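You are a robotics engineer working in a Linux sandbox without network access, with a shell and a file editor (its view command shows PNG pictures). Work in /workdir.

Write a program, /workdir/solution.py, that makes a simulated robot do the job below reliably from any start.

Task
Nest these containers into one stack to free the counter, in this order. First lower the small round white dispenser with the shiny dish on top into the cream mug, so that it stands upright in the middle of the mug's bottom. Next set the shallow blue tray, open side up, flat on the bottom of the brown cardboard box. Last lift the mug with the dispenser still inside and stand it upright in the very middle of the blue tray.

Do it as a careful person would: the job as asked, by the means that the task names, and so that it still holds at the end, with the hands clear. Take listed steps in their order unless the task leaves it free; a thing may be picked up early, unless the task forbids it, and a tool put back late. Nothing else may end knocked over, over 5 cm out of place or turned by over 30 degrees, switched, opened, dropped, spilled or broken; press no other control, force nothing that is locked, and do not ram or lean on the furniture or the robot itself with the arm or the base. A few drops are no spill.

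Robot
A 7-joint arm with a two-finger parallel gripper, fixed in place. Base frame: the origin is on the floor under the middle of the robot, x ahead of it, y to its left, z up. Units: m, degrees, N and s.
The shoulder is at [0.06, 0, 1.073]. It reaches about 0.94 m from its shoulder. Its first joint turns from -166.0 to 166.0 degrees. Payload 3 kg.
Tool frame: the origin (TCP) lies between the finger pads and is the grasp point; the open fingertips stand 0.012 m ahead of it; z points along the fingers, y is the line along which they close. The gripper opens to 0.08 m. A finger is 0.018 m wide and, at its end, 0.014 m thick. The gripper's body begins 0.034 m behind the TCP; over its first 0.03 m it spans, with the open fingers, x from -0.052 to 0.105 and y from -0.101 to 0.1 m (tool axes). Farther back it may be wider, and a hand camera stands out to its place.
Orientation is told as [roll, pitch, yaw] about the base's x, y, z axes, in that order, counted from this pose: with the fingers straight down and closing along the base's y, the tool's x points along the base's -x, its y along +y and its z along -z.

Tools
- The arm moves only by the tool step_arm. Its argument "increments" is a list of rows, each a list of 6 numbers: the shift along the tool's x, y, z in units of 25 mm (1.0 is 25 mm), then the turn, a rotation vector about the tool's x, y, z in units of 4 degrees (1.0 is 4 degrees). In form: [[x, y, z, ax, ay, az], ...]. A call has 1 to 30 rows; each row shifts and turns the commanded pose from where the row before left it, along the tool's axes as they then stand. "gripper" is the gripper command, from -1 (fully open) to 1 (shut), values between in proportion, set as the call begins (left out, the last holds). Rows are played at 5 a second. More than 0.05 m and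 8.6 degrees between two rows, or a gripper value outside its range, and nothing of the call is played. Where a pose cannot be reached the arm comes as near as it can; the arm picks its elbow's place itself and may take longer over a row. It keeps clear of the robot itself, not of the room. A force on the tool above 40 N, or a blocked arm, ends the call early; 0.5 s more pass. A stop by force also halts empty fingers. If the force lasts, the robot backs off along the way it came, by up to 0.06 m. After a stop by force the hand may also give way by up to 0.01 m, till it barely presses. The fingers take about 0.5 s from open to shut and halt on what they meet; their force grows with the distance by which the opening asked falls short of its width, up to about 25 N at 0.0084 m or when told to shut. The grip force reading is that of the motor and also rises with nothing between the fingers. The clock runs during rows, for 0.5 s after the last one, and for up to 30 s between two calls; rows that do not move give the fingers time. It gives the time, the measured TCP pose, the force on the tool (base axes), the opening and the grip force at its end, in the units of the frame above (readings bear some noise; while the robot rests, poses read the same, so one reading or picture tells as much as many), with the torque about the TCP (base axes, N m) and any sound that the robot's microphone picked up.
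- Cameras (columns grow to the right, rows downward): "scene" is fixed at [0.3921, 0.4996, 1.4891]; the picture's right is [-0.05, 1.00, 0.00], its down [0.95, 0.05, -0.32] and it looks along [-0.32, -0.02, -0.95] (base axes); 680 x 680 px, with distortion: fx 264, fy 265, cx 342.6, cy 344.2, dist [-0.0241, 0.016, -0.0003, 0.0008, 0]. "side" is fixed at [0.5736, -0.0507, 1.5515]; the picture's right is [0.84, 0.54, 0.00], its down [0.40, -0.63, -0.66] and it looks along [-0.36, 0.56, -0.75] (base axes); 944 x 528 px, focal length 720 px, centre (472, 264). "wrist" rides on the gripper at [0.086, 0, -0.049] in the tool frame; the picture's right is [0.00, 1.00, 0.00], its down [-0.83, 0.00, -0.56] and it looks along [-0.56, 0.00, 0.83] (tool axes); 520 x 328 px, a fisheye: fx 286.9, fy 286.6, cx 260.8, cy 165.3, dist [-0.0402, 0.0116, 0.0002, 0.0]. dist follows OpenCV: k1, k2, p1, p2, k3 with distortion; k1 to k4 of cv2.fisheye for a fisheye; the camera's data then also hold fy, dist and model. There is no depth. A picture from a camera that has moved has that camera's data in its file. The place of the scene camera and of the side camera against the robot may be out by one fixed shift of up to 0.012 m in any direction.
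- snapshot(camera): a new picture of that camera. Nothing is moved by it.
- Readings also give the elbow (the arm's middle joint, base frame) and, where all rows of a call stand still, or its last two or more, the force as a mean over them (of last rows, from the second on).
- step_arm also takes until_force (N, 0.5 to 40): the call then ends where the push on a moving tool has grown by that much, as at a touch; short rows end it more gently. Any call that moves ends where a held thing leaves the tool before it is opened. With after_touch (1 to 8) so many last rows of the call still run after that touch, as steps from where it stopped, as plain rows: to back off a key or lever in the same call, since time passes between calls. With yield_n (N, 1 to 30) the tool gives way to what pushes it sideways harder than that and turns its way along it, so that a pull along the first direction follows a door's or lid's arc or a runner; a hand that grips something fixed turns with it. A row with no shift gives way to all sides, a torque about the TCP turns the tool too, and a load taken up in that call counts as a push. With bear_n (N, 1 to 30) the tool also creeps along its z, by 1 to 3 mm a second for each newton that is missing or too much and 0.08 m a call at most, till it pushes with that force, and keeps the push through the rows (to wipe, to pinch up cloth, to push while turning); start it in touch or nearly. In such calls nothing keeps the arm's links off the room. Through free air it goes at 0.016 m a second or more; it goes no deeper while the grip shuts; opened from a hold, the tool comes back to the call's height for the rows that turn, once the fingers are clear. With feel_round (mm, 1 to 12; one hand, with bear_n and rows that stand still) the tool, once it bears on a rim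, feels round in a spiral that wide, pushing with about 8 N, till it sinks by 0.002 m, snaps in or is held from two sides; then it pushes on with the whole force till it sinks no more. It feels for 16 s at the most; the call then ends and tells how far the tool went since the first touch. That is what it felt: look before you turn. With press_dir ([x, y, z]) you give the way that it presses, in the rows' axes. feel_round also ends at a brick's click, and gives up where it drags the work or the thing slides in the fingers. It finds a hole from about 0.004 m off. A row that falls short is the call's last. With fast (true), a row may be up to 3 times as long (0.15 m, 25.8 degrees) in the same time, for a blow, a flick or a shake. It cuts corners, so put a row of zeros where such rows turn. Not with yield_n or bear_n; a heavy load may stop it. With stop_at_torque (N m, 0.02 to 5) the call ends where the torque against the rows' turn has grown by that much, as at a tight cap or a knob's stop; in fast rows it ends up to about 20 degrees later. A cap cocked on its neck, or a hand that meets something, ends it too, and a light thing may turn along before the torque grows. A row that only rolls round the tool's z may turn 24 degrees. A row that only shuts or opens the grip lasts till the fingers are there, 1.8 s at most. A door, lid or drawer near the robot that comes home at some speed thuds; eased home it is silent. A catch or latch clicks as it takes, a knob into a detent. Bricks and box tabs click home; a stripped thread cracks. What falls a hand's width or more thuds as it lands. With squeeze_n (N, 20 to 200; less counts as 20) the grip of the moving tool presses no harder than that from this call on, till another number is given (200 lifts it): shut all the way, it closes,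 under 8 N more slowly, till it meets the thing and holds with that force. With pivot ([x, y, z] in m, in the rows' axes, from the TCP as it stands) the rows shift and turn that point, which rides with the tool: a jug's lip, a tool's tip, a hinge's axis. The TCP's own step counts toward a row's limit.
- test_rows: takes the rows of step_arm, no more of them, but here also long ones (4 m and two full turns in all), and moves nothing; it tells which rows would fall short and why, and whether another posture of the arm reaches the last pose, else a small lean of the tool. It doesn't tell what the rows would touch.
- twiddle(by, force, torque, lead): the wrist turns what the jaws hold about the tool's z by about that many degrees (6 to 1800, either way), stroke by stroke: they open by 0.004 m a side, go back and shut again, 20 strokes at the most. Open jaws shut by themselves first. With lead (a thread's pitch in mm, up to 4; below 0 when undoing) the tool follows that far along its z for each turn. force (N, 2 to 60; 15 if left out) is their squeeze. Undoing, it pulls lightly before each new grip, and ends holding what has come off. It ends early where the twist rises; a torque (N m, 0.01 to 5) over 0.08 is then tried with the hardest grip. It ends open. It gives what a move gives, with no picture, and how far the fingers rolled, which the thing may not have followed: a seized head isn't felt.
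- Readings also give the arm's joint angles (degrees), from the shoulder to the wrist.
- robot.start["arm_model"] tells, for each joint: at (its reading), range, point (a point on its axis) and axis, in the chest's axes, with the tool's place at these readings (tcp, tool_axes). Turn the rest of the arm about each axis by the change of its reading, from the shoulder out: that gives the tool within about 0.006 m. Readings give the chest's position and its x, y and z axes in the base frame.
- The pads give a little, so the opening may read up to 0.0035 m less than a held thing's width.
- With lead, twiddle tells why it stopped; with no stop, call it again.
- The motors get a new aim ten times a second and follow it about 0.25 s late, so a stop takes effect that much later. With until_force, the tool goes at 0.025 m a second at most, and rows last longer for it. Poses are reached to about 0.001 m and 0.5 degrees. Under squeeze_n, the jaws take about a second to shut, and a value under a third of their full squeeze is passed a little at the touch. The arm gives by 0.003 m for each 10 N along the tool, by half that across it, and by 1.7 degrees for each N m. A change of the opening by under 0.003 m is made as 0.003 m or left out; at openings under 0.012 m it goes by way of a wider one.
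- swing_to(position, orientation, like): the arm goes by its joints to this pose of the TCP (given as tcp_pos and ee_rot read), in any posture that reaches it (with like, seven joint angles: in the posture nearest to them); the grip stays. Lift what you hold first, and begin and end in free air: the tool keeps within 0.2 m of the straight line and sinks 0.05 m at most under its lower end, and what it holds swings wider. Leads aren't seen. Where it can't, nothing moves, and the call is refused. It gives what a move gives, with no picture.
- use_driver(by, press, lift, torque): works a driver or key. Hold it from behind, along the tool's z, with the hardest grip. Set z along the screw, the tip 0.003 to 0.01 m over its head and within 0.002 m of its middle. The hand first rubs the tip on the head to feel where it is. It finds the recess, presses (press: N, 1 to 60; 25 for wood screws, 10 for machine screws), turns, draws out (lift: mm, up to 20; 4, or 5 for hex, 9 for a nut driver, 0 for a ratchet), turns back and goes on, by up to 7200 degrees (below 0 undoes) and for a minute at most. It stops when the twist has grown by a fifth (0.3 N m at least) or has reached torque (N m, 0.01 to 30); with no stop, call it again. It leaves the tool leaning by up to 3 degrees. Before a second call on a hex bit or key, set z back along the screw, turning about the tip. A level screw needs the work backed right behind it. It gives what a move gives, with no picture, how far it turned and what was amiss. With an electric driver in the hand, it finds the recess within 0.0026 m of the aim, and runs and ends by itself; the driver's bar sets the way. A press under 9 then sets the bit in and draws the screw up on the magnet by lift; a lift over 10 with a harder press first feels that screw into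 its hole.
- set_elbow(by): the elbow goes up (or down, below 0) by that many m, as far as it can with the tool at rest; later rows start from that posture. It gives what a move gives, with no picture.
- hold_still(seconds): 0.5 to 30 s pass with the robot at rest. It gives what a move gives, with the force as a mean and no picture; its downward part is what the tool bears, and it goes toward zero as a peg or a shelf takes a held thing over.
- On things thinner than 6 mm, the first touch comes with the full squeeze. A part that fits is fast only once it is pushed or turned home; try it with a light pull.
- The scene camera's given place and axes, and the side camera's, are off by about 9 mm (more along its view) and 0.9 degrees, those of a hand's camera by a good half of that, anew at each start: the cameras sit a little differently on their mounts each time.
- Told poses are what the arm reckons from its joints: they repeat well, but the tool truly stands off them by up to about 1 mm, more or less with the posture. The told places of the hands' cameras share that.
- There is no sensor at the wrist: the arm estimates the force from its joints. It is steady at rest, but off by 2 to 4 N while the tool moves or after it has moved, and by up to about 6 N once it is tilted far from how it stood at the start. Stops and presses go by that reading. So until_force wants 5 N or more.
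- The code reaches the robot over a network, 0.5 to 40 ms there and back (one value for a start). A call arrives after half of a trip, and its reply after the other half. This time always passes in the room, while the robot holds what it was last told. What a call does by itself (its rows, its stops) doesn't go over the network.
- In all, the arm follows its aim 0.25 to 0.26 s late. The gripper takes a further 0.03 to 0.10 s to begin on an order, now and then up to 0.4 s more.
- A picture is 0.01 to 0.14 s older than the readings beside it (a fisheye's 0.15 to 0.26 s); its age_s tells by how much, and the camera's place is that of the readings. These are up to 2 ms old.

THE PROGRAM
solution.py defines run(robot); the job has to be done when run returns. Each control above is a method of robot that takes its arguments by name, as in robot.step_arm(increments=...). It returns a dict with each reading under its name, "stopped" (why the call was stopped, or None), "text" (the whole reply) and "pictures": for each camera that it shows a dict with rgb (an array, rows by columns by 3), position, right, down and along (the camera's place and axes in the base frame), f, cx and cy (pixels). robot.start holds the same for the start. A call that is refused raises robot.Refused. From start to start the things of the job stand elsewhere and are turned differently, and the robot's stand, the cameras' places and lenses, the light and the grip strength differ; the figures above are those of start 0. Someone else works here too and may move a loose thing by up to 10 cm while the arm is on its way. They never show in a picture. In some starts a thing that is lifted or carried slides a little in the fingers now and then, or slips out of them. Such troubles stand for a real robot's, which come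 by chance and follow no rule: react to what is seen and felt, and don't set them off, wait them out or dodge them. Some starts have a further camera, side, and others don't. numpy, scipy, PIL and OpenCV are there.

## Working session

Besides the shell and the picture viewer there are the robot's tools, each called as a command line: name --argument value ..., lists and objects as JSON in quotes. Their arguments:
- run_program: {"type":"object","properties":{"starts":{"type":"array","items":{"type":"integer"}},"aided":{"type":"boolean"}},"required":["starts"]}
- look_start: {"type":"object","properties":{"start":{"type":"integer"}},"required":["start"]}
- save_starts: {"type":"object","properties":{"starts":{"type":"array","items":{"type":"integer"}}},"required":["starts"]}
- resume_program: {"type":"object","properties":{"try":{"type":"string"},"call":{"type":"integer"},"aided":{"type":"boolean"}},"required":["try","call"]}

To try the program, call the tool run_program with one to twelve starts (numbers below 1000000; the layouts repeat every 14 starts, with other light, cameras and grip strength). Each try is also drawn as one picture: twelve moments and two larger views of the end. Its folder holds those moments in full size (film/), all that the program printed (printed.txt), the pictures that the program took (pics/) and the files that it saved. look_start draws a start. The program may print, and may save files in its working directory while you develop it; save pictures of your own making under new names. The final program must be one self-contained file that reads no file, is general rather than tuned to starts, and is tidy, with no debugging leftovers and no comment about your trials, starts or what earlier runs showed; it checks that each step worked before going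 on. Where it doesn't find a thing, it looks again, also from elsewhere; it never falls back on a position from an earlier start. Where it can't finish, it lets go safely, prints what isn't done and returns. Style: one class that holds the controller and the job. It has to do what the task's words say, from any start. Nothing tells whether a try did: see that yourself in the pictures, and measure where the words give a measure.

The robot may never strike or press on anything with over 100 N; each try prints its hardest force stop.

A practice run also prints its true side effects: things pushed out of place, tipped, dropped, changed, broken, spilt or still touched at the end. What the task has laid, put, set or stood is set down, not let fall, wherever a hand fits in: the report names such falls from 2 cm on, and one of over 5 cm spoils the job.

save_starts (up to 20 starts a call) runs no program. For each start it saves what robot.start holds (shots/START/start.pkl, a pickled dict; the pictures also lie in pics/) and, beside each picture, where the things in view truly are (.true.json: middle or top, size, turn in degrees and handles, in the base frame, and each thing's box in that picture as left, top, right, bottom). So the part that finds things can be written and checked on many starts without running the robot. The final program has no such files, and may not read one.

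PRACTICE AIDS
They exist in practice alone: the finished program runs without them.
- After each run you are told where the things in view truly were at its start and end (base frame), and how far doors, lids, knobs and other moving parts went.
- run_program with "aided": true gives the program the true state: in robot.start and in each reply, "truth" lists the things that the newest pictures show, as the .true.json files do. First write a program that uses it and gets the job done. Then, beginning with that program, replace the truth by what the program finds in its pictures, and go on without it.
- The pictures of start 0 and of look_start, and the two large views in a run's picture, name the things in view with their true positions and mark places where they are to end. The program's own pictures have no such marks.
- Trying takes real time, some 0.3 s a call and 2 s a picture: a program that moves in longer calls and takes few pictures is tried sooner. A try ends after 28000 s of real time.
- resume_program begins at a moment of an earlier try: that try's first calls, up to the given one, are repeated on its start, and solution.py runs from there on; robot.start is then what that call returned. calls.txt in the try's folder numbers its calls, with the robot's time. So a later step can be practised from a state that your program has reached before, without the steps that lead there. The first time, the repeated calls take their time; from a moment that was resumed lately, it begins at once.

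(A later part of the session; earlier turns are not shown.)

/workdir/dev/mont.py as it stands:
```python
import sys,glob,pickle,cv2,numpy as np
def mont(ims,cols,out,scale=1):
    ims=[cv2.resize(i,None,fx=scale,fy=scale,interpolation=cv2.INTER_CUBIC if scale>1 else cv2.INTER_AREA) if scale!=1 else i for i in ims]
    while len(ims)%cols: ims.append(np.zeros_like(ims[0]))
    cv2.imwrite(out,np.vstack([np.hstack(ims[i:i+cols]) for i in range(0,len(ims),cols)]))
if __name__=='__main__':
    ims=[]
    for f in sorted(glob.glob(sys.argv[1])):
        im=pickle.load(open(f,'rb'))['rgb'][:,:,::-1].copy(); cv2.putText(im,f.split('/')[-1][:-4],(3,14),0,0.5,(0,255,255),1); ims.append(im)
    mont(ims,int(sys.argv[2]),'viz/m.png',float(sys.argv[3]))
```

View /workdir/viz/m.png

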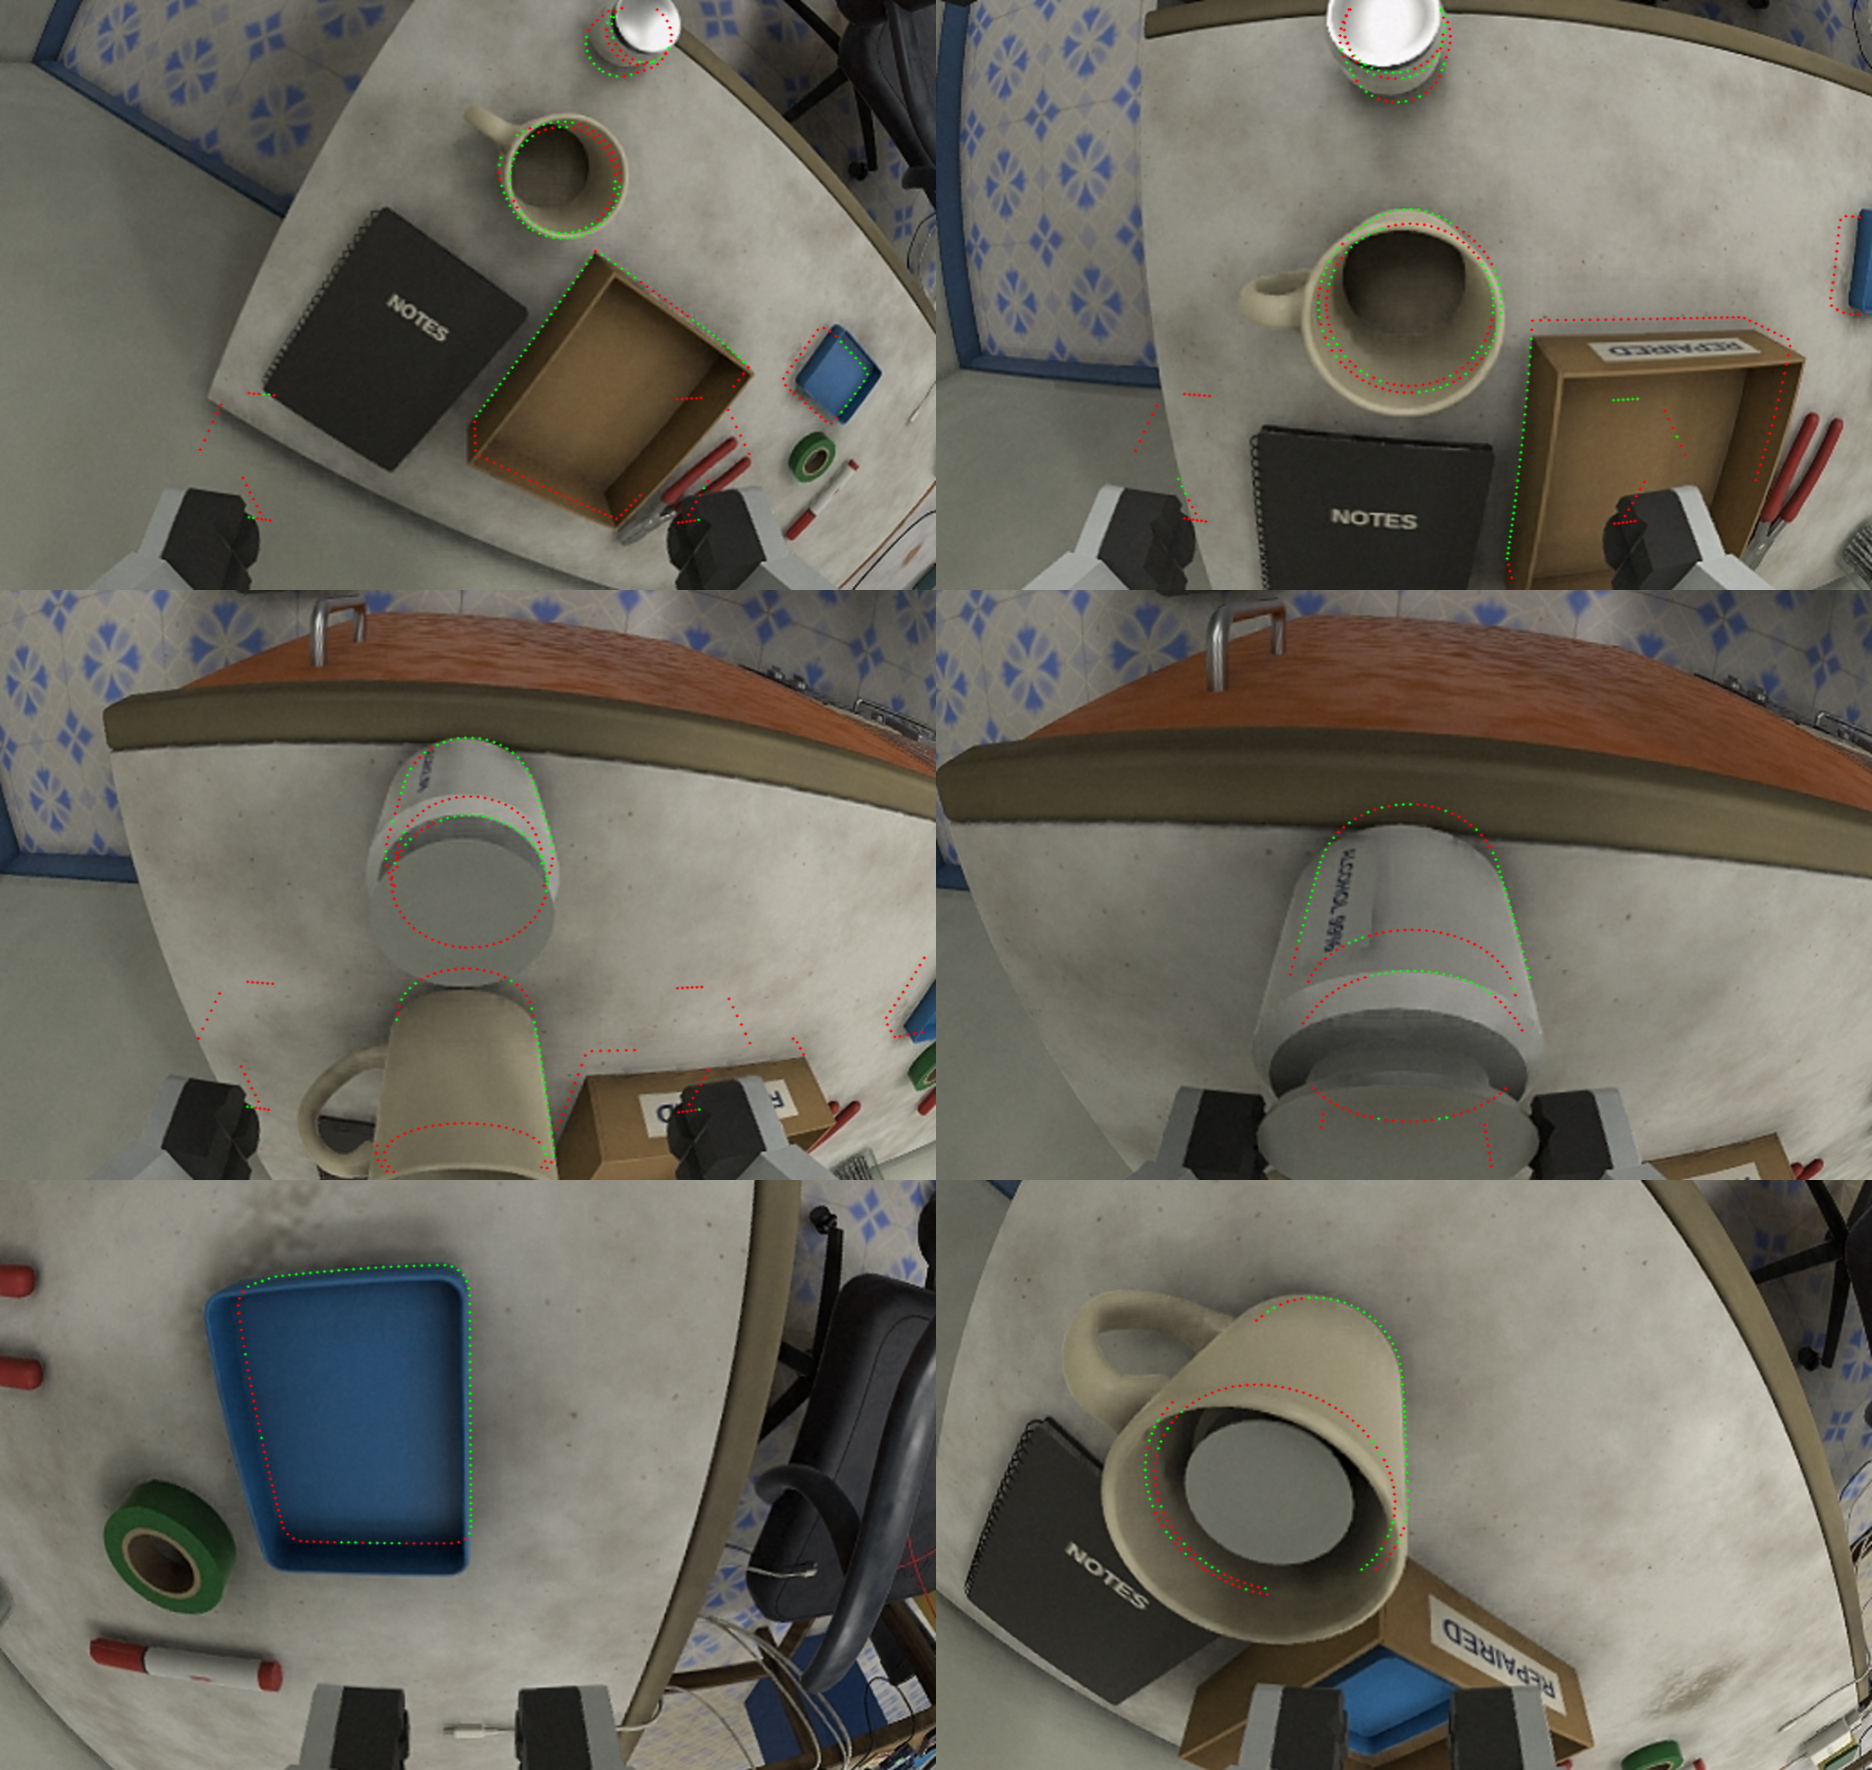

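```bash
cd /workdir && ls . dev runs viz && cat dev/vis0.py && cat dev/geo.py && cat dev/G.json
```

```text
.:
dev
pics
runs
shots
solution.py
start0
viz

dev:
G.json
aided.py
base.py
col.py
geo.py
mont.py
vis0.py

runs:
002_start2
003_start7
004_start7
005_start0
005_start1
005_start2
005_start3
005_start4
005_start5
006_start10
006_start11
006_start12
006_start13
006_start6
006_start7
006_start8
006_start9

viz:
a.png
b.png
m.png
scene0.png
scene1.png
scene2.png
scene3.png
scene4.png
side0.png
side1.png
side2.png
side3.png
side4.png
wr.png
from types import SimpleNamespace as NS
import cv2, numpy as np, pickle, glob
from scipy.spatial import ConvexHull
from scipy.spatial.transform import Rotation
DOWN=np.diag([-1.,1.,-1.])
def attitude(yaw,pitch=0,roll=0): return Rotation.from_euler('xyz',[roll,pitch,yaw],degrees=True).as_matrix()@DOWN
def rz(a): return Rotation.from_euler('z',a,degrees=True).as_matrix()
def turn(v): return Rotation.from_rotvec(v).as_matrix()
def rings(*prof,n=48):
    a=np.linspace(0,2*np.pi,n,endpoint=False)
    return np.vstack([np.c_[r*np.cos(a),r*np.sin(a),np.full(n,z)] for r,z in prof])
def rrect(hx,hy,c,z):
    a=np.radians(np.concatenate([np.linspace(q,q+90,6) for q in(0,90,180,270)])); sx=np.repeat([1,-1,-1,1],6); sy=np.repeat([1,1,-1,-1],6)
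    return np.c_[sx*(hx-c)+c*np.cos(a),sy*(hy-c)+c*np.sin(a),np.full(24,z)]
def block(x,y,z): return np.array([[a,b,c] for a in x for b in y for c in z],float)
G=dict(bx=.095,by=.08,bh=.06,tx=.055,ty=.04,tc=.007,th=.018,tbx=.054,tby=.039,tbz=.0005,
  mr=.039,mz=.094,mr2=.0385,mz2=.095,mi=.0355,miz=.094,mb=.035,mbz=.003,mm=.0365,mmz=.03,
  dr=.023,dz=.069,dr2=.023,dz2=.066,cr=.022,cz=.054,sr=.027,sz=.049,br=.027,bz=.003,
  fx=.0088,fz=.0118,fy=.0108,fy2=.010,fz2=-.0065)
def shapes(g):
    g=NS(**g)
    box=block([-g.bx,g.bx],[-g.by,g.by],[0,g.bh])
    tray=np.vstack([rrect(g.tx,g.ty,g.tc,g.th),rrect(g.tbx,g.tby,g.tc,g.tbz)])
    mug=rings((g.mb,g.mbz),(g.mm,g.mmz),(g.mr,g.mz))
    dish=rings((g.dr,g.dz),(g.dr2,g.dz2)); body=rings((g.br,g.bz),(g.sr,g.sz),(g.cr,g.cz)); collar=rings((g.cr,g.cz),(g.cr-.001,g.cz+.006))
    walls=[block([s*g.bx,s*(g.bx-.002)],[-g.by,g.by],[0,g.bh]) for s in(1,-1)]+[block([-g.bx,g.bx],[s*g.by,s*(g.by-.002)],[0,g.bh]) for s in(1,-1)]
    handle=np.vstack([block([.036,.06],[-.008,.008],[.018,.092]),block([.078],[-.008,.008],[.04,.08])])
    return dict(box=NS(c=[(box,'warm')],s=walls),tray=NS(c=[(tray,'blue')],s=[tray]),
      mug=NS(c=[(mug,'any'),(rings((g.mi,g.miz)),'dark')],s=[mug,handle]),
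      dispenser=NS(c=[(dish,'any'),(body,'any'),(rings((g.cr,g.cz)),'dark')],s=[dish,body,collar]))
SH=shapes(G); EQ={}
def setg(g):
    global SH
    G.update(g); SH=shapes(G)
    for k in SH: EQ[k]=[np.unique(np.round(ConvexHull(s).equations,6),axis=0) for s in SH[k].s]
setg({})
FING=[ConvexHull(np.vstack([block([-.009,.009],[0,s*.015],[.012,-.007]),block([-.011,.011],[s*.011,s*.027],[-.036])])).equations for s in(1,-1)]
def white(rgb):
    x=cv2.GaussianBlur(rgb,(0,0),1.5).reshape(-1,3).astype(float)+1
    x=x[x[:,1]>np.median(x[:,1])]; return np.median(x/x[:,1:2],0)*np.median(x[:,1])
def load(f):
    p=pickle.load(open(f,'rb')); u,_,vt=np.linalg.svd(np.array([p['right'],p['down'],p['along']]).T)
    im=(p['rgb']/white(p['rgb'])).astype(np.float32); e=p['rot']
    return NS(name=f.split('/')[-1][:-4],rgb=p['rgb'],im=im,sm=cv2.GaussianBlur(im,(0,0),0.9),eye0=np.array(p['position']),ax0=u@vt,f=np.array([p['f'],p['fy']]),c=np.array([p['cx'],p['cy']]),k=p['dist'],truth=p['truth'],tcp=np.array(p['tcp']),R=attitude(e[2],e[1],e[0]),w=p['width'])
def cam(v,m): v.eye=v.eye0+v.ax0@m[:3]; v.ax=v.ax0@turn(m[3:])
def project(v,P):
    X=(P-v.eye)@v.ax; r=np.hypot(X[...,0],X[...,1])+1e-9; t=np.arctan2(r,X[...,2]); k=v.k
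    return X[...,:2]*(t*(1+k[0]*t**2+k[1]*t**4+k[2]*t**6)/r)[...,None]*v.f+v.c
def blocked(eq,eye,P,margin):
    a=eq[:,:3]@eye+eq[:,3]-margin; d=(P-eye)@eq[:,:3].T; t=-a/np.where(abs(d)<1e-9,1e-9,d)
    return np.where(d<0,t,0).max(1)<np.where(d>=0,t,1).min(1).clip(None,1)
def loop(V,eye,sp):
    flat=(V[:,:2]-eye[:2])/np.maximum(eye[2]-V[:,2:],1e-3); idx=cv2.convexHull(flat.astype(np.float32),returnPoints=False)[:,0]
    a,b=idx,np.roll(idx,-1); ray=V-eye; ray/=np.linalg.norm(ray,axis=1,keepdims=True); L=np.linalg.norm(ray[b]-ray[a],axis=1); cum=np.r_[0,np.cumsum(L)]
    s=np.arange(sp/2,cum[-1],sp); j=np.searchsorted(cum,s)-1
    return a[j],b[j],((s-cum[j])/L[j])[:,None]
def peaks(v,P,T,mode,reach):
    u=project(v,P); t=project(v,P+T*1e-4)-u; t/=np.linalg.norm(t,axis=1,keepdims=True)+1e-12; n=np.c_[t[:,1],-t[:,0]]*SIGN
    g=np.stack([((project(v,P+e*1e-5)-u)*n).sum(1)/1e-5 for e in np.eye(3)],1)
    s=np.arange(-reach-2,reach+3); 
    def row(k):
        q=(u[:,None]+s[:,None]*n[:,None]+k*t[:,None]).astype(np.float32); return cv2.remap(v.sm,q[...,0],q[...,1],cv2.INTER_LINEAR,borderMode=cv2.BORDER_REPLICATE)
    A,B,C=row(-1.5),row(0),row(1.5); M=(A+B+C)/3; dn=(M[:,2:]-M[:,:-2])/2; dt=(C-A)[:,1:-1]/3
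    if mode=='any':
        W=np.array([[.3,.6,.1],[1.2,0,-1.2],[.6,-1.2,.6]]).T; e=np.linalg.norm(dn@W,axis=2); x=np.linalg.norm(dt@W,axis=2)
    else:
        W=np.array(dict(warm=[-1,0,1],blue=[1,0,-1],dark=[.3,.6,.1])[mode]); e=dn@W; x=abs(dt@W)
    l,c,r=e[:,:-2],e[:,1:-1],e[:,2:]; top=(c>l)&(c>=r)&(c>0)
    w=np.where(top,c**2/(c**2+0.012**2)*c**2/(c**2+4*x[:,1:-1]**2+1e-12),0)*(1+np.minimum(c,0.08)/0.08)/2
    pos=s[2:-2]+np.where(top,0.5*(l-r)/np.minimum(l-2*c+r,-1e-9),0)
    o=np.argsort(-w,1)[:,:max(3,reach//3)]
    return u,n,g,np.take_along_axis(pos,o,1),np.take_along_axis(w,o,1)
SIGN=-1
def visible(v,P,things,own=None):
    u=project(v,P); h,w=v.im.shape[:2]; ok=(u>4).all(1)&(u<[w-5,h-5]).all(1)
    for s,eq in zip((1,-1),FING):
        o=v.tcp+v.R[:,1]*s*v.w/2; ok&=~blocked(eq,(v.eye-o)@v.R,(P-o)@v.R,0.002)
    for t in things:
        for i,eq in enumerate(EQ[t.kind]): ok&=~blocked(eq,(v.eye-t.p)@t.R,(P-t.p)@t.R,(-0.0007 if t is own else 0.002))
    return ok
def fing(g,w):
    g=NS(**g); P=[];T=[]; q=np.linspace(0,1,6)[:,None]
    for s in(1,-1):
        h=w/2
        for a,b in(((g.fx,h+.009,g.fz),(g.fx,h+.003,g.fz)),((g.fx,h+g.fy,-.004),(g.fx,h+g.fy,.009)),((-.006,h+g.fy2,g.fz2),(.006,h+g.fy2,g.fz2)),((-g.fx,h+.003,g.fz2),(-g.fx,h+.008,g.fz2))):
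            a=np.array(a)*[1,s,1]; b=np.array(b)*[1,s,1]; P.append(a+(b-a)*q); T.append(np.tile(-s*(b-a)/np.linalg.norm(b-a),(6,1)))
    return np.vstack(P),np.vstack(T)*FS
FS=1
def dshape(keys):
    out={}
    for k in keys: g=dict(G); g[k]+=1e-4; out[k]=(shapes(g),g)
    return out
def trace(v,t,things,reach,DS={}):
    out=[]
    if t is None:
        P,T=fing(G,v.w); Pw=v.tcp+P@v.R.T; u,n,g,pos,w=peaks(v,Pw,T@v.R.T,'dark',reach)
        Js=np.array([((fing(DS[k][1],v.w)[0]-P)@v.R.T*g).sum(1)/1e-4 for k in DS]).reshape(len(DS),len(P)).T
        return NS(u=u,n=n,pos=pos,w=w,J=np.zeros((len(P),6)),Jc=-np.c_[g@v.ax,np.cross(Pw-v.eye,g)@v.ax],Js=Js,P=Pw,ci=np.zeros(len(P)))
    for ci,(V,mode) in enumerate(SH[t.kind].c):
        W=V@t.R.T+t.p; a,b,f=loop(W,v.eye,4/v.f[0]); P=W[a]*(1-f)+W[b]*f; ok=visible(v,P,things,t)
        if ok.sum()<3: continue
        a,b,f,P=a[ok],b[ok],f[ok],P[ok]; T=W[b]-W[a]; T/=np.linalg.norm(T,axis=1,keepdims=True)
        u,n,g,pos,w=peaks(v,P,T,mode,reach); Js=np.zeros((len(P),len(DS)))
        for i,k in enumerate(DS):
            D=(DS[k][0][t.kind].c[ci][0]-V)@t.R.T/1e-4; Js[:,i]=((D[a]*(1-f)+D[b]*f)*g).sum(1)
        out.append((u,n,pos,w,np.c_[g,np.cross(P-t.p,g)],-np.c_[g@v.ax,np.cross(P-v.eye,g)@v.ax],Js,P,np.full(len(P),ci)))
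    if not out: return None
    return NS(**dict(zip('u n pos w J Jc Js P ci'.split(),map(np.concatenate,zip(*out)))))
def soft(o,shift,sig):
    k=o.w*np.exp(-0.5*((o.pos-shift[:,None])/sig)**2); tot=k.sum(1)
    return (k*o.pos).sum(1)/(tot+1e-12),tot/(tot+0.1)
def vote(o,J,sig,px=2,n=4000):
    D=np.random.default_rng(0).uniform(-1,1,(n,len(sig)))*sig; D[0]=0; sh=D@J.T
    sc=np.log(0.15+(o.w*np.exp(-0.5*((o.pos-sh[...,None])/px)**2)).sum(2)).sum(1); return D[sc.argmax()]
def truth(v):
    T=v.truth; out={}
    for k,n in(('box','box for repaired phones'),('tray','parts tray'),('mug','mug'),('dispenser','alcohol dispenser')):
        if n not in T: continue
        t=T[n]; R=rz(t['yaw']); p=np.array(t.get('centre') or t['top'],float); p[2]=0.75 if k=='box' else np.mean(t['foot_top_z'])-t['size'][2]/2
        if k=='mug': p-=0.019*R[:,0]
        out[k]=NS(kind=k,p=p,R=R)
    return out
def draw(v,obs,z=2):
    im=cv2.resize(v.rgb[:,:,::-1],None,fx=z,fy=z,interpolation=cv2.INTER_CUBIC)
    for o in obs:
        if o is None: continue
        r,c=soft(o,np.zeros(len(o.u)),1.0)
        for u,n,ri,ci in zip(o.u,o.n,r,c):
            cv2.circle(im,tuple(np.round(((u+.5)*z-.5)*8).astype(int).tolist()),8,(0,255,0) if ci>0.5 else (0,0,255),-1,cv2.LINE_AA,3)
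    return im
import sys; sys.path.insert(0,'dev')
import vis0; from vis0 import *
from mont import mont
import json,os
np.set_printoptions(precision=2,suppress=True,linewidth=200)
runs=[f'runs/005_start{s}' for s in(0,1,3,4,5)]+[f'runs/006_start{s}' for s in(8,12,13)]
data=[]
for r in runs:
    vs=[load(f) for f in sorted(glob.glob(r+'/v*.pkl'))]; th=truth(vs[3]); m=np.zeros(6); v=vs[0]; cam(v,m)
    o=trace(v,None,[],30); m[:3]=vote(o,o.Jc[:,:3],np.full(3,.008),n=8000)
    first=lambda n:[v for v in vs if v.name[4:]==n][0]
    pairs=[(v,k) for v in vs[:5] for k in list(th)+[None]]+[(first('dgrip'),'mug'),(first('din'),'mug'),(first('tray'),'tray'),(first('thover'),'tray'),(first('tray'),'box'),(first('tcheck'),'box'),(first('mug2'),'mug'),(first('mhover'),'mug'),(first('dgrip'),'dispenser')]
    data.append(NS(vs=vs,th=th,th0=truth(vs[3]),m=m,pairs=pairs))
keys=[k for k in G if k not in('mr2','mz2','fx','bz','mbz','mmz','tbz')]
for it in range(14):
    sig=[3,3,2.5,2,2,1.5,1.5,1.2,1.2,1,1,1,1,1][it]; DS=dshape(keys); K=len(keys); n=K+len(data)*18
    H=np.zeros((n,n)); b=np.zeros(n); H[range(K),range(K)]+=1/(0.0003 if it>1 else 1e-6)**2; st={}
    for ri,d in enumerate(data):
        base=K+ri*18; ks=list(d.th)
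        for j in range(6): s=[.005,.005,.005,.01,.01,.01][j]; H[base+j,base+j]+=1/s**2; b[base+j]-=d.m[j]/s**2
        for j in range(6,18): H[base+j,base+j]+=1/0.003**2
        for v,k in d.pairs:
            cam(v,d.m); t=d.th.get(k); o=trace(v,t,[x for x in d.th.values() if v.name[4:] not in('tcheck','mug2','mhover','tray','thover') or x is t],8,DS)
            if o is None: continue
            r,c=soft(o,np.zeros(len(o.u)),sig); J=np.zeros((len(r),n)); J[:,:K]=o.Js; J[:,base:base+6]=o.Jc
            if k: j=base+6+3*ks.index(k); J[:,j:j+3]=o.J[:,[0,1,5]]*[1,1,10]
            H+=J.T@(J*c[:,None]); b+=J.T@(c*r)
            for ci in np.unique(o.ci): st.setdefault((k,int(ci)),[]).append(np.c_[r,c][o.ci==ci])
    x=np.linalg.solve(H,b); setg({k:G[k]+x[i] for i,k in enumerate(keys)})
    for ri,d in enumerate(data):
        base=K+ri*18; d.m=d.m+x[base:base+6]
        for i,(k,t) in enumerate(d.th.items()):
            y=x[base+6+3*i:base+9+3*i]; t.p=t.p+[y[0],y[1],0]; t.R=turn([0,0,y[2]*10])@t.R
for k,a in st.items(): a=np.vstack(a); print(k,len(a),'supp %.2f mean %.2f rms %.2f'%((a[:,1]>.5).mean(),np.average(a[:,0],weights=a[:,1]),np.sqrt(np.average(a[:,0]**2,weights=a[:,1]))))
print({k:round(float(v)*1000,2) for k,v in G.items()})
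for d in data: print(d.m[:3]*1000,np.degrees(d.m[3:]),np.concatenate([(d.th[k].p-d.th0[k].p)[:2]*1000 for k in d.th]))
json.dump(G,open('dev/G.json','w'))
d=data[int(sys.argv[1])]; ims=[]
for v in [d.vs[i] for i in(0,2,4,5)]+[p[0] for p in d.pairs[-6:-5]]+[d.pairs[-2][0]]:
    cam(v,d.m); ims.append(draw(v,[trace(v,d.th.get(k),list(d.th.values()),6) for vv,k in d.pairs if vv is v]))
mont(ims,2,'viz/m.png',0.9)
{"bx": 0.09955929378443658, "by": 0.084739204656813, "bh": 0.06044790283018911, "tx": 0.055105445689584906, "ty": 0.039989650415928564, "tc": 0.008362908470898359, "th": 0.017757904762466963, "tbx": 0.053993928996394124, "tby": 0.03920643727164473, "tbz": 0.0005, "mr": 0.039842897191171144, "mz": 0.0940059576541414, "mr2": 0.0385, "mz2": 0.095, "mi": 0.03623483364372336, "miz": 0.09470176399965452, "mb": 0.03762582142424397, "mbz": 0.003, "mm": 0.03867649748991301, "mmz": 0.03, "dr": 0.023755570984349387, "dz": 0.06895914334868693, "dr2": 0.022144716258950637, "dz2": 0.06481133702004664, "cr": 0.02385496344324336, "cz": 0.0548029937231633, "sr": 0.02786311883591319, "sz": 0.051821152250282325, "br": 0.027795504136837686, "bz": 0.003, "fx": 0.0088, "fz": 0.01323827543761175, "fy": 0.014420684327799565, "fy2": 0.004490046290604163, "fz2": -0.007404950177969164}
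```

```bash
cd /workdir && cat dev/base.py && cat dev/aided.py && cat dev/mont.py && cat shots/0/pics/*wrist*.json
```

```text
import numpy as np, cv2, pickle, time
from scipy.spatial.transform import Rotation as Rot
R0=np.diag([-1.,1.,-1.])
def rot(yaw,pitch=0,roll=0):
    return Rot.from_euler('xyz',[roll,pitch,yaw],degrees=True).as_matrix()@R0
class B:
    def __init__(s,robot):
        s.r=robot; s.last=robot.start; s.n=0; s.log=[]
        s.truth={}
        s.upd(robot.start)
    def upd(s,r):
        s.last=r
        for t in r.get('truth',[]) or []: s.truth[t['name']]=t
        return r
    def pose(s):
        e=s.last['ee_rot']; return np.array(s.last['tcp_pos']),rot(e[2],e[1],e[0])
    def rows(s,p,R,step=0.04,ang=8):
        p0,Ra=s.pose(); p=np.array(p,float)
        rv=Rot.from_matrix(Ra.T@R).as_rotvec()
        n=int(max(1,np.ceil(np.linalg.norm(p-p0)/step),np.ceil(np.degrees(np.linalg.norm(rv))/ang)))
        out=[]
        for i in range(n):
            Ri=Ra@Rot.from_rotvec(rv*i/n).as_matrix()
            out.append(list(Ri.T@(p-p0)/n/0.025)+list(np.degrees(rv)/n/4))
        return [[float(x) for x in r] for r in out]
    def go(s,p,R,step=0.04,ang=8,**k):
        rows=s.rows(p,R,step,ang)
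        t=time.time()
        for i in range(0,len(rows),30):
            r=s.upd(s.r.step_arm(increments=rows[i:i+30],**k))
            if r['stopped']: break
        p1,R1=s.pose()
        print('go',np.round(p,4),'err mm',np.round((p1-p)*1000,1),'deg',round(np.degrees(Rot.from_matrix(R1.T@R).magnitude()),2),'F',r['contact_force'],'T',r['torque'],'w',r['width'],r['grip_force'],r['stopped'],list(r.get('pictures',{})),r['joint angles'],'t',r['time'],round(time.time()-t,2))
        return r
    def grip(s,w,**k):
        r=s.upd(s.r.step_arm(increments=[[0]*6],gripper=float(np.clip(1-2*w/0.08,-1,1)),**k))
        print('grip',w,r['width'],r['grip_force'],r['contact_force'],r['tcp_pos'],r['time'])
        return r
    def snap(s,name,cam='wrist'):
        r=s.r.snapshot(camera=cam)
        for t in r.get('truth',[]) or []: s.truth[t['name']]=t
        d=dict(r['pictures'][cam]); d['tcp']=s.last['tcp_pos']; d['rot']=s.last['ee_rot']; d['truth']=dict(s.truth); d['width']=s.last['width']
        pickle.dump(d,open(f'{name}.pkl','wb'))
        return r
    def look(s,target,yaw,dist,elev,name):
        # elev: angle of the view below the horizontal
        R=Rot.from_euler('z',yaw,degrees=True).as_matrix()@rot(0,elev-55.8)
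        c=np.array([0.086,0,-0.049]); a=np.array([-0.5625,0,0.8268])
        p=np.array(target)-dist*(R@a)-R@c
        s.go(p,R); return s.snap(name)
import numpy as np, cv2, pickle, time
from scipy.spatial.transform import Rotation as Rot
_f=open('log.txt','w')
def print(*a): _f.write(' '.join(map(str,a))+'\n'); _f.flush()
R0=np.diag([-1.,1.,-1.]); S=np.array([0.06,0,1.073])
def rot(yaw,pitch=0,roll=0):
    return Rot.from_euler('xyz',[roll,pitch,yaw],degrees=True).as_matrix()@R0
def unit(a): return np.array([np.cos(np.radians(a)),np.sin(np.radians(a)),0])
def az(p): return np.degrees(np.arctan2(p[1],p[0]-0.06))
def wrap(a,c=0): return (a-c+180)%360-180+c
def stretch(p,R):
    d=p-0.207*R[:,2]-S; a=d@R[:,2]; return np.hypot(a,np.linalg.norm(d-a*R[:,2])-0.088)
class B:
    def __init__(s,robot):
        s.r=robot; s.last=robot.start; s.n=0; s.T={}; s.yaw=0; s.upd(robot.start)
    def upd(s,r):
        s.last=r; s.yaw=wrap(r['ee_rot'][2],s.yaw)
        for t in r.get('truth',[]) or []:
            if 'top' in t or not t['name'].startswith('box'): s.T[t['name']]=t
        return r
    def go(s,p,yaw,pitch=0,roll=0,step=0.03,settle=2,**k):
        p=np.array(p,float); yaw=wrap(yaw,az(p)+45)
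        p0=np.array(s.last['tcp_pos']); e=s.last['ee_rot']; a0=np.array([s.yaw,e[1],e[0]]); a1=np.array([yaw,pitch,roll])
        n=int(max(1,np.ceil(np.linalg.norm(p-p0)/step),np.ceil(np.linalg.norm(a1-a0)/7)))
        rows=[]
        for i in range(n):
            Ra=rot(*(a0+(a1-a0)*i/n)); Rb=rot(*(a0+(a1-a0)*(i+1)/n))
            rows.append([float(x) for x in list(Ra.T@(p-p0)/n/0.025)+list(np.degrees(Rot.from_matrix(Ra.T@Rb).as_rotvec())/4)])
        if 'until_force' not in k: rows+=[[0.]*6]*settle
        for i in range(0,len(rows),15):
            r=s.upd(s.r.step_arm(increments=rows[i:i+15],**k))
            if r['stopped']: break
        err=(np.array(r['tcp_pos'])-p)*1000
        if r['stopped'] or np.abs(err).max()>2: print('  go',np.round(p,4),np.round(a1),'err',np.round(err,1),'F',r['contact_force'],'w',r['width'],str(r['stopped'])[:90],r['joint angles'],r['time'], r.get('sound'))
        return r
    def grip(s,w,**k):
        r=s.upd(s.r.step_arm(increments=[[0]*6],gripper=float(np.clip(1-2*w/0.08,-1,1)),**k))
        if w==0: print('  grip',r['width'],r['grip_force'],r['tcp_pos'])
        return r
    def snap(s,name,what=None):
        r=s.r.snapshot(camera='wrist')
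        for t in r.get('truth',[]) or []:
            if 'top' in t or not t['name'].startswith('box'): s.T[t['name']]=t
        d=dict(r['pictures']['wrist']); d['tcp']=s.last['tcp_pos']; d['rot']=s.last['ee_rot']; d['truth']=dict(s.T); d['width']=s.last['width']; d['seen']=[t['name'] for t in r.get('truth',[])]
        s.n+=1; pickle.dump(d,open(f'v{s.n:02d}_{name}.pkl','wb'))
        if what:
            t=s.T[what]; R=rot(d['rot'][2],d['rot'][1],d['rot'][0])
            print(name,'t',s.last['time'],what in d['seen'],t['centre'],t['yaw'],'tilt',t['tilt'],'in hand',np.round(R.T@(np.array(t['centre'])-d['tcp'])*1000),'w',d['width'],'Fz',s.last['contact_force'][2])
    def look(s,target,yaw,dist,pitch,name,what=None):
        R=rot(yaw,pitch); c=np.array([0.086,0,-0.049]); a=np.array([-0.5625,0,0.8268])
        p=np.array(target)-dist*(R@a)-R@c
        while stretch(p,R)>0.70: p[:2]-=0.005*unit(az(p))[:2]
        s.go(p,yaw,pitch); s.snap(name,what)
    def up(s,z):
        p=np.array(s.last['tcp_pos']); p[2]=z; e=s.last['ee_rot']; return s.go(p,s.yaw,e[1],e[0],step=0.015)
    def mug(s):
        return np.array(s.T['mug']['centre'])-0.019*unit(s.T['mug']['yaw'])
D,M,TR,BX='alcohol dispenser','mug','parts tray','box for repaired phones'
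def run(robot):
    b=B(robot); T=b.T
    cen=np.mean([T[D]['centre'],T[M]['centre'],T[TR]['centre'],T[BX]['top']],axis=0); cen[2]=0.75
    b.up(1.12)
    for da,pit in((-18,15),(18,15)):
        a=az(cen)+da; b.look(S*[1,1,0]+0.6*unit(a)+[0,0,0.75],a,0.45,pit,'survey')
    print({k:(T[k].get('centre') or T[k]['top']) for k in (D,M,TR,BX)})
    m=b.mug(); b.look(m+[0,0,0.02],az(m)-40,0.24,20,'mug',M)
    d=np.array(T[D]['centre']); b.look(d,az(d)+40,0.22,25,'disp',D)
    for attempt in range(3):
        d=np.array(T[D]['centre']); m=b.mug(); y=np.degrees(np.arctan2(*(m-d)[1::-1])); y=(y-az(d)+90)%180-90+az(d)
        b.go([d[0],d[1],0.89],y); b.snap('dhover',D); d=np.array(T[D]['centre'])
        b.go([d[0],d[1],0.86],y); b.go([d[0],d[1],0.823],y,step=0.01); b.grip(0); b.snap('dgrip',D)
        b.up(0.935); b.snap('dlift',D)
        if b.last['width']>0.04:
            m=b.mug(); b.go([m[0],m[1],0.935],y,step=0.015); b.snap('dover',D)
        if b.last['width']>0.04:
            m=b.mug(); b.go([m[0],m[1],0.935],y); b.go([m[0],m[1],0.865],y,step=0.01); b.snap('din',D)
            b.go([m[0],m[1],0.853],y,step=0.002,until_force=5); b.grip(0.056); b.up(0.92); b.grip(0.08)
            b.look(m+[0,0,0.04],y,0.2,25,'dcheck',D); break
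        b.grip(0.08); b.up(0.95); b.look(np.array(b.last['tcp_pos'])*[1,1,0]+[0,0,0.75],y,0.3,20,'dlost',D)
        if T[D]['tilt']>20: break
    b.go(np.array(b.last['tcp_pos'])*[1,1,0]+[0,0,0.96],b.yaw)
    for attempt in range(4):
        t=np.array(T[TR]['centre']); b.look(t,az(t),0.25,5,'tray',TR); t=np.array(T[TR]['centre']); ty=T[TR]['yaw']; bx=np.array(T[BX]['top']); by=T[BX]['yaw']
        best=None
        for k in range(4):
            n=unit(ty+90*k); e=unit(ty+90*k+90); h,l=((0.054,0.02),(0.039,0.035))[k%2]
            for sh in(-l,0,l):
                for flip in(0,180):
                    for pit in(0,10,20,30):
                        p=t+n*h+e*sh; p[2]=0.770; y=wrap(ty+90*k+90+flip,az(p)+45); R=rot(y,pit)
                        if stretch(p,R)>0.712 or stretch(p+[0,0,0.1],R)>0.712 or abs(y-az(p)-45)>145: continue
                        pts=p+np.array([[x,yy,-0.034] for x in(-0.03,0.03) for yy in np.linspace(-0.104,0.104,7)]+[[0.105,0.02,-0.034],[0.105,-0.02,-0.034]])@R.T
                        q=(pts-bx)@Rot.from_euler('z',by,degrees=True).as_matrix()
                        if ((abs(q[:,0])<0.1)&(abs(q[:,1])<0.085)&(pts[:,2]<0.815)).any(): continue
                        c=pit+abs(sh)*150+abs(y-az(p))*0.02+(k%2==0)*2
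                        if best is None or c<best[0]: best=(c,p,y,pit,k)
        print('  tray grasp',best); c,p,y,pit,k=best
        b.grip(0.02); b.go([p[0],p[1],0.87],y,pit); b.snap('thover',TR)
        if np.linalg.norm(np.array(T[TR]['centre'])-t)>0.004: b.grip(0.08); continue
        b.go([p[0],p[1],0.80],y,pit,step=0.015); b.go(p,y,pit,step=0.01); b.grip(0); b.snap('tgrip',TR); b.up(0.86); b.snap('tlift',TR)
        if b.last['width']<0.0005: b.grip(0.08); b.up(0.92); continue
        if pit>0:
            b.go([p[0],p[1]-0.12,0.80],y,pit,step=0.015); b.go([p[0],p[1]-0.12,0.765],y,pit,step=0.004,until_force=5); b.grip(0.02); b.up(0.9); b.grip(0.08); continue
        opts=[]
        for j in range(4):
            dy=by+90*j-ty; q=bx+Rot.from_euler('z',dy,degrees=True).apply(p-t); q[2]=0.86; yy=wrap(y+dy,az(q)+45)
            opts.append((max(0,stretch(q,rot(yy))-0.70)*1e4+abs(yy-az(q))*0.3+(j%2)*20+(abs(yy-az(q)-45)>145)*1e3,tuple(q),yy))
        _,q,yy=min(opts); b.go(q,yy,step=0.015); b.snap('tover',TR)
        if b.last['width']<0.0005: b.grip(0.08); b.up(0.92); continue
        b.go([q[0],q[1],0.79],yy,step=0.01); b.snap('tin',TR); b.go([q[0],q[1],0.765],yy,step=0.002,until_force=5); b.grip(0.012); b.up(0.9); b.grip(0.08)
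        b.look(bx,az(bx),0.24,15,'tcheck',TR); break
    b.go(np.array(b.last['tcp_pos'])*[1,1,0]+[0,0,0.96],b.yaw)
    for attempt in range(3):
        m=b.mug(); b.look(m+[0,0,0.03],az(m),0.22,20,'mug2',M); m=b.mug(); hy=T[M]['yaw']; t=np.array(T[TR]['centre']); by=T[BX]['yaw']
        opts=[]
        for g in range(60,301,15):
            for flip in(90,-90):
                for hd in(0,20,-20,180,160,200):
                    p=m+0.037*unit(hy+g); y=wrap(hy+g+flip,az(p)+45); q=t+0.037*unit(by+hd+g); yy=wrap(by+hd+g+flip,az(q)+45); q[2]=0.85
                    if stretch(q,rot(yy))>0.705 or abs(y-az(p)-45)>140 or abs(yy-az(q)-45)>140: continue
                    opts.append((abs(y-az(p))+abs(yy-az(q))+abs(yy-y),tuple(p),y,tuple(q),yy))
        _,p,y,q,yy=min(opts)
        b.grip(0.018); b.go([p[0],p[1],0.90],y); b.snap('mhover',M)
        if np.linalg.norm(b.mug()-m)>0.004: b.grip(0.08); continue
        b.go([p[0],p[1],0.865],y); b.go([p[0],p[1],0.842],y,step=0.005,until_force=6); b.grip(0); b.snap('mgrip',M); b.up(0.925); b.snap('mlift',M)
        if b.last['width']>0.002: b.go([q[0],q[1],0.925],yy,step=0.015); b.snap('mover',M)
        if b.last['width']<0.002:
            b.grip(0.08); b.up(0.95); b.look(np.array(b.last['tcp_pos'])*[1,1,0]+[0,0,0.75],b.yaw,0.3,20,'mlost',M)
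            if T[M]['tilt']>20: break
            continue
        b.go([q[0],q[1],0.872],yy,step=0.01); b.snap('min',M); off=t-b.mug(); q=np.array(q)+off
        b.go([q[0],q[1],0.872],yy)
        for z in np.arange(0.864,0.842,-0.002):
            r=b.go([q[0],q[1],z],yy,settle=0); print('   z',r['tcp_pos'][2],r['contact_force'],r['torque'])
            if r['contact_force'][2]>6: break
        b.snap('mdown',M); b.grip(0.014); b.up(0.92); b.grip(0.08)
        b.look(t+[0,0,0.03],az(t),0.24,20,'mcheck',M); print('off',b.mug()-T[TR]['centre'],T[M]['foot_top_z']); break
import sys,glob,pickle,cv2,numpy as np
def mont(ims,cols,out,scale=1):
    ims=[cv2.resize(i,None,fx=scale,fy=scale,interpolation=cv2.INTER_CUBIC if scale>1 else cv2.INTER_AREA) if scale!=1 else i for i in ims]
    while len(ims)%cols: ims.append(np.zeros_like(ims[0]))
    cv2.imwrite(out,np.vstack([np.hstack(ims[i:i+cols]) for i in range(0,len(ims),cols)]))
if __name__=='__main__':
    ims=[]
    for f in sorted(glob.glob(sys.argv[1])):
        im=pickle.load(open(f,'rb'))['rgb'][:,:,::-1].copy(); cv2.putText(im,f.split('/')[-1][:-4],(3,14),0,0.5,(0,255,255),1); ims.append(im)
    mont(ims,int(sys.argv[2]),'viz/m.png',float(sys.argv[3]))
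{"position": [-0.0844, 0.4848, 1.1353], "right": [0.0004, 1.0, -0.0007], "down": [0.8268, 0.0, 0.5625], "along": [0.5625, -0.0007, -0.8268], "f": 286.9, "cx": 260.8, "cy": 165.3, "fy": 286.6, "dist": [-0.0402, 0.0116, 0.0002, 0.0], "model": "fisheye", "age_s": 0.21}{"time_s": 0.0, "things": [{"name": "alcohol dispenser", "centre": [0.305, 0.304, 0.785], "size": [0.056, 0.056, 0.069], "yaw": 116.0, "tilt": 1, "foot_top_z": [0.75, 0.82], "box": [142, 215, 181, 262]}, {"name": "mug", "centre": [0.434, 0.294, 0.797], "size": [0.116, 0.078, 0.095], "yaw": -91.0, "tilt": 0, "foot_top_z": [0.75, 0.845], "handles": [[0.433, 0.241, 0.805]], "box": [141, 252, 202, 311]}, {"name": "parts tray", "centre": [0.416, 0.719, 0.759], "size": [0.11, 0.08, 0.018], "yaw": -91.0, "tilt": 0, "foot_top_z": [0.75, 0.768], "box": [338, 244, 394, 277]}, {"name": "box for repaired phones", "top": [0.57, 0.472, 0.752], "size": [0.19, 0.16], "yaw": 0.0}]}
```

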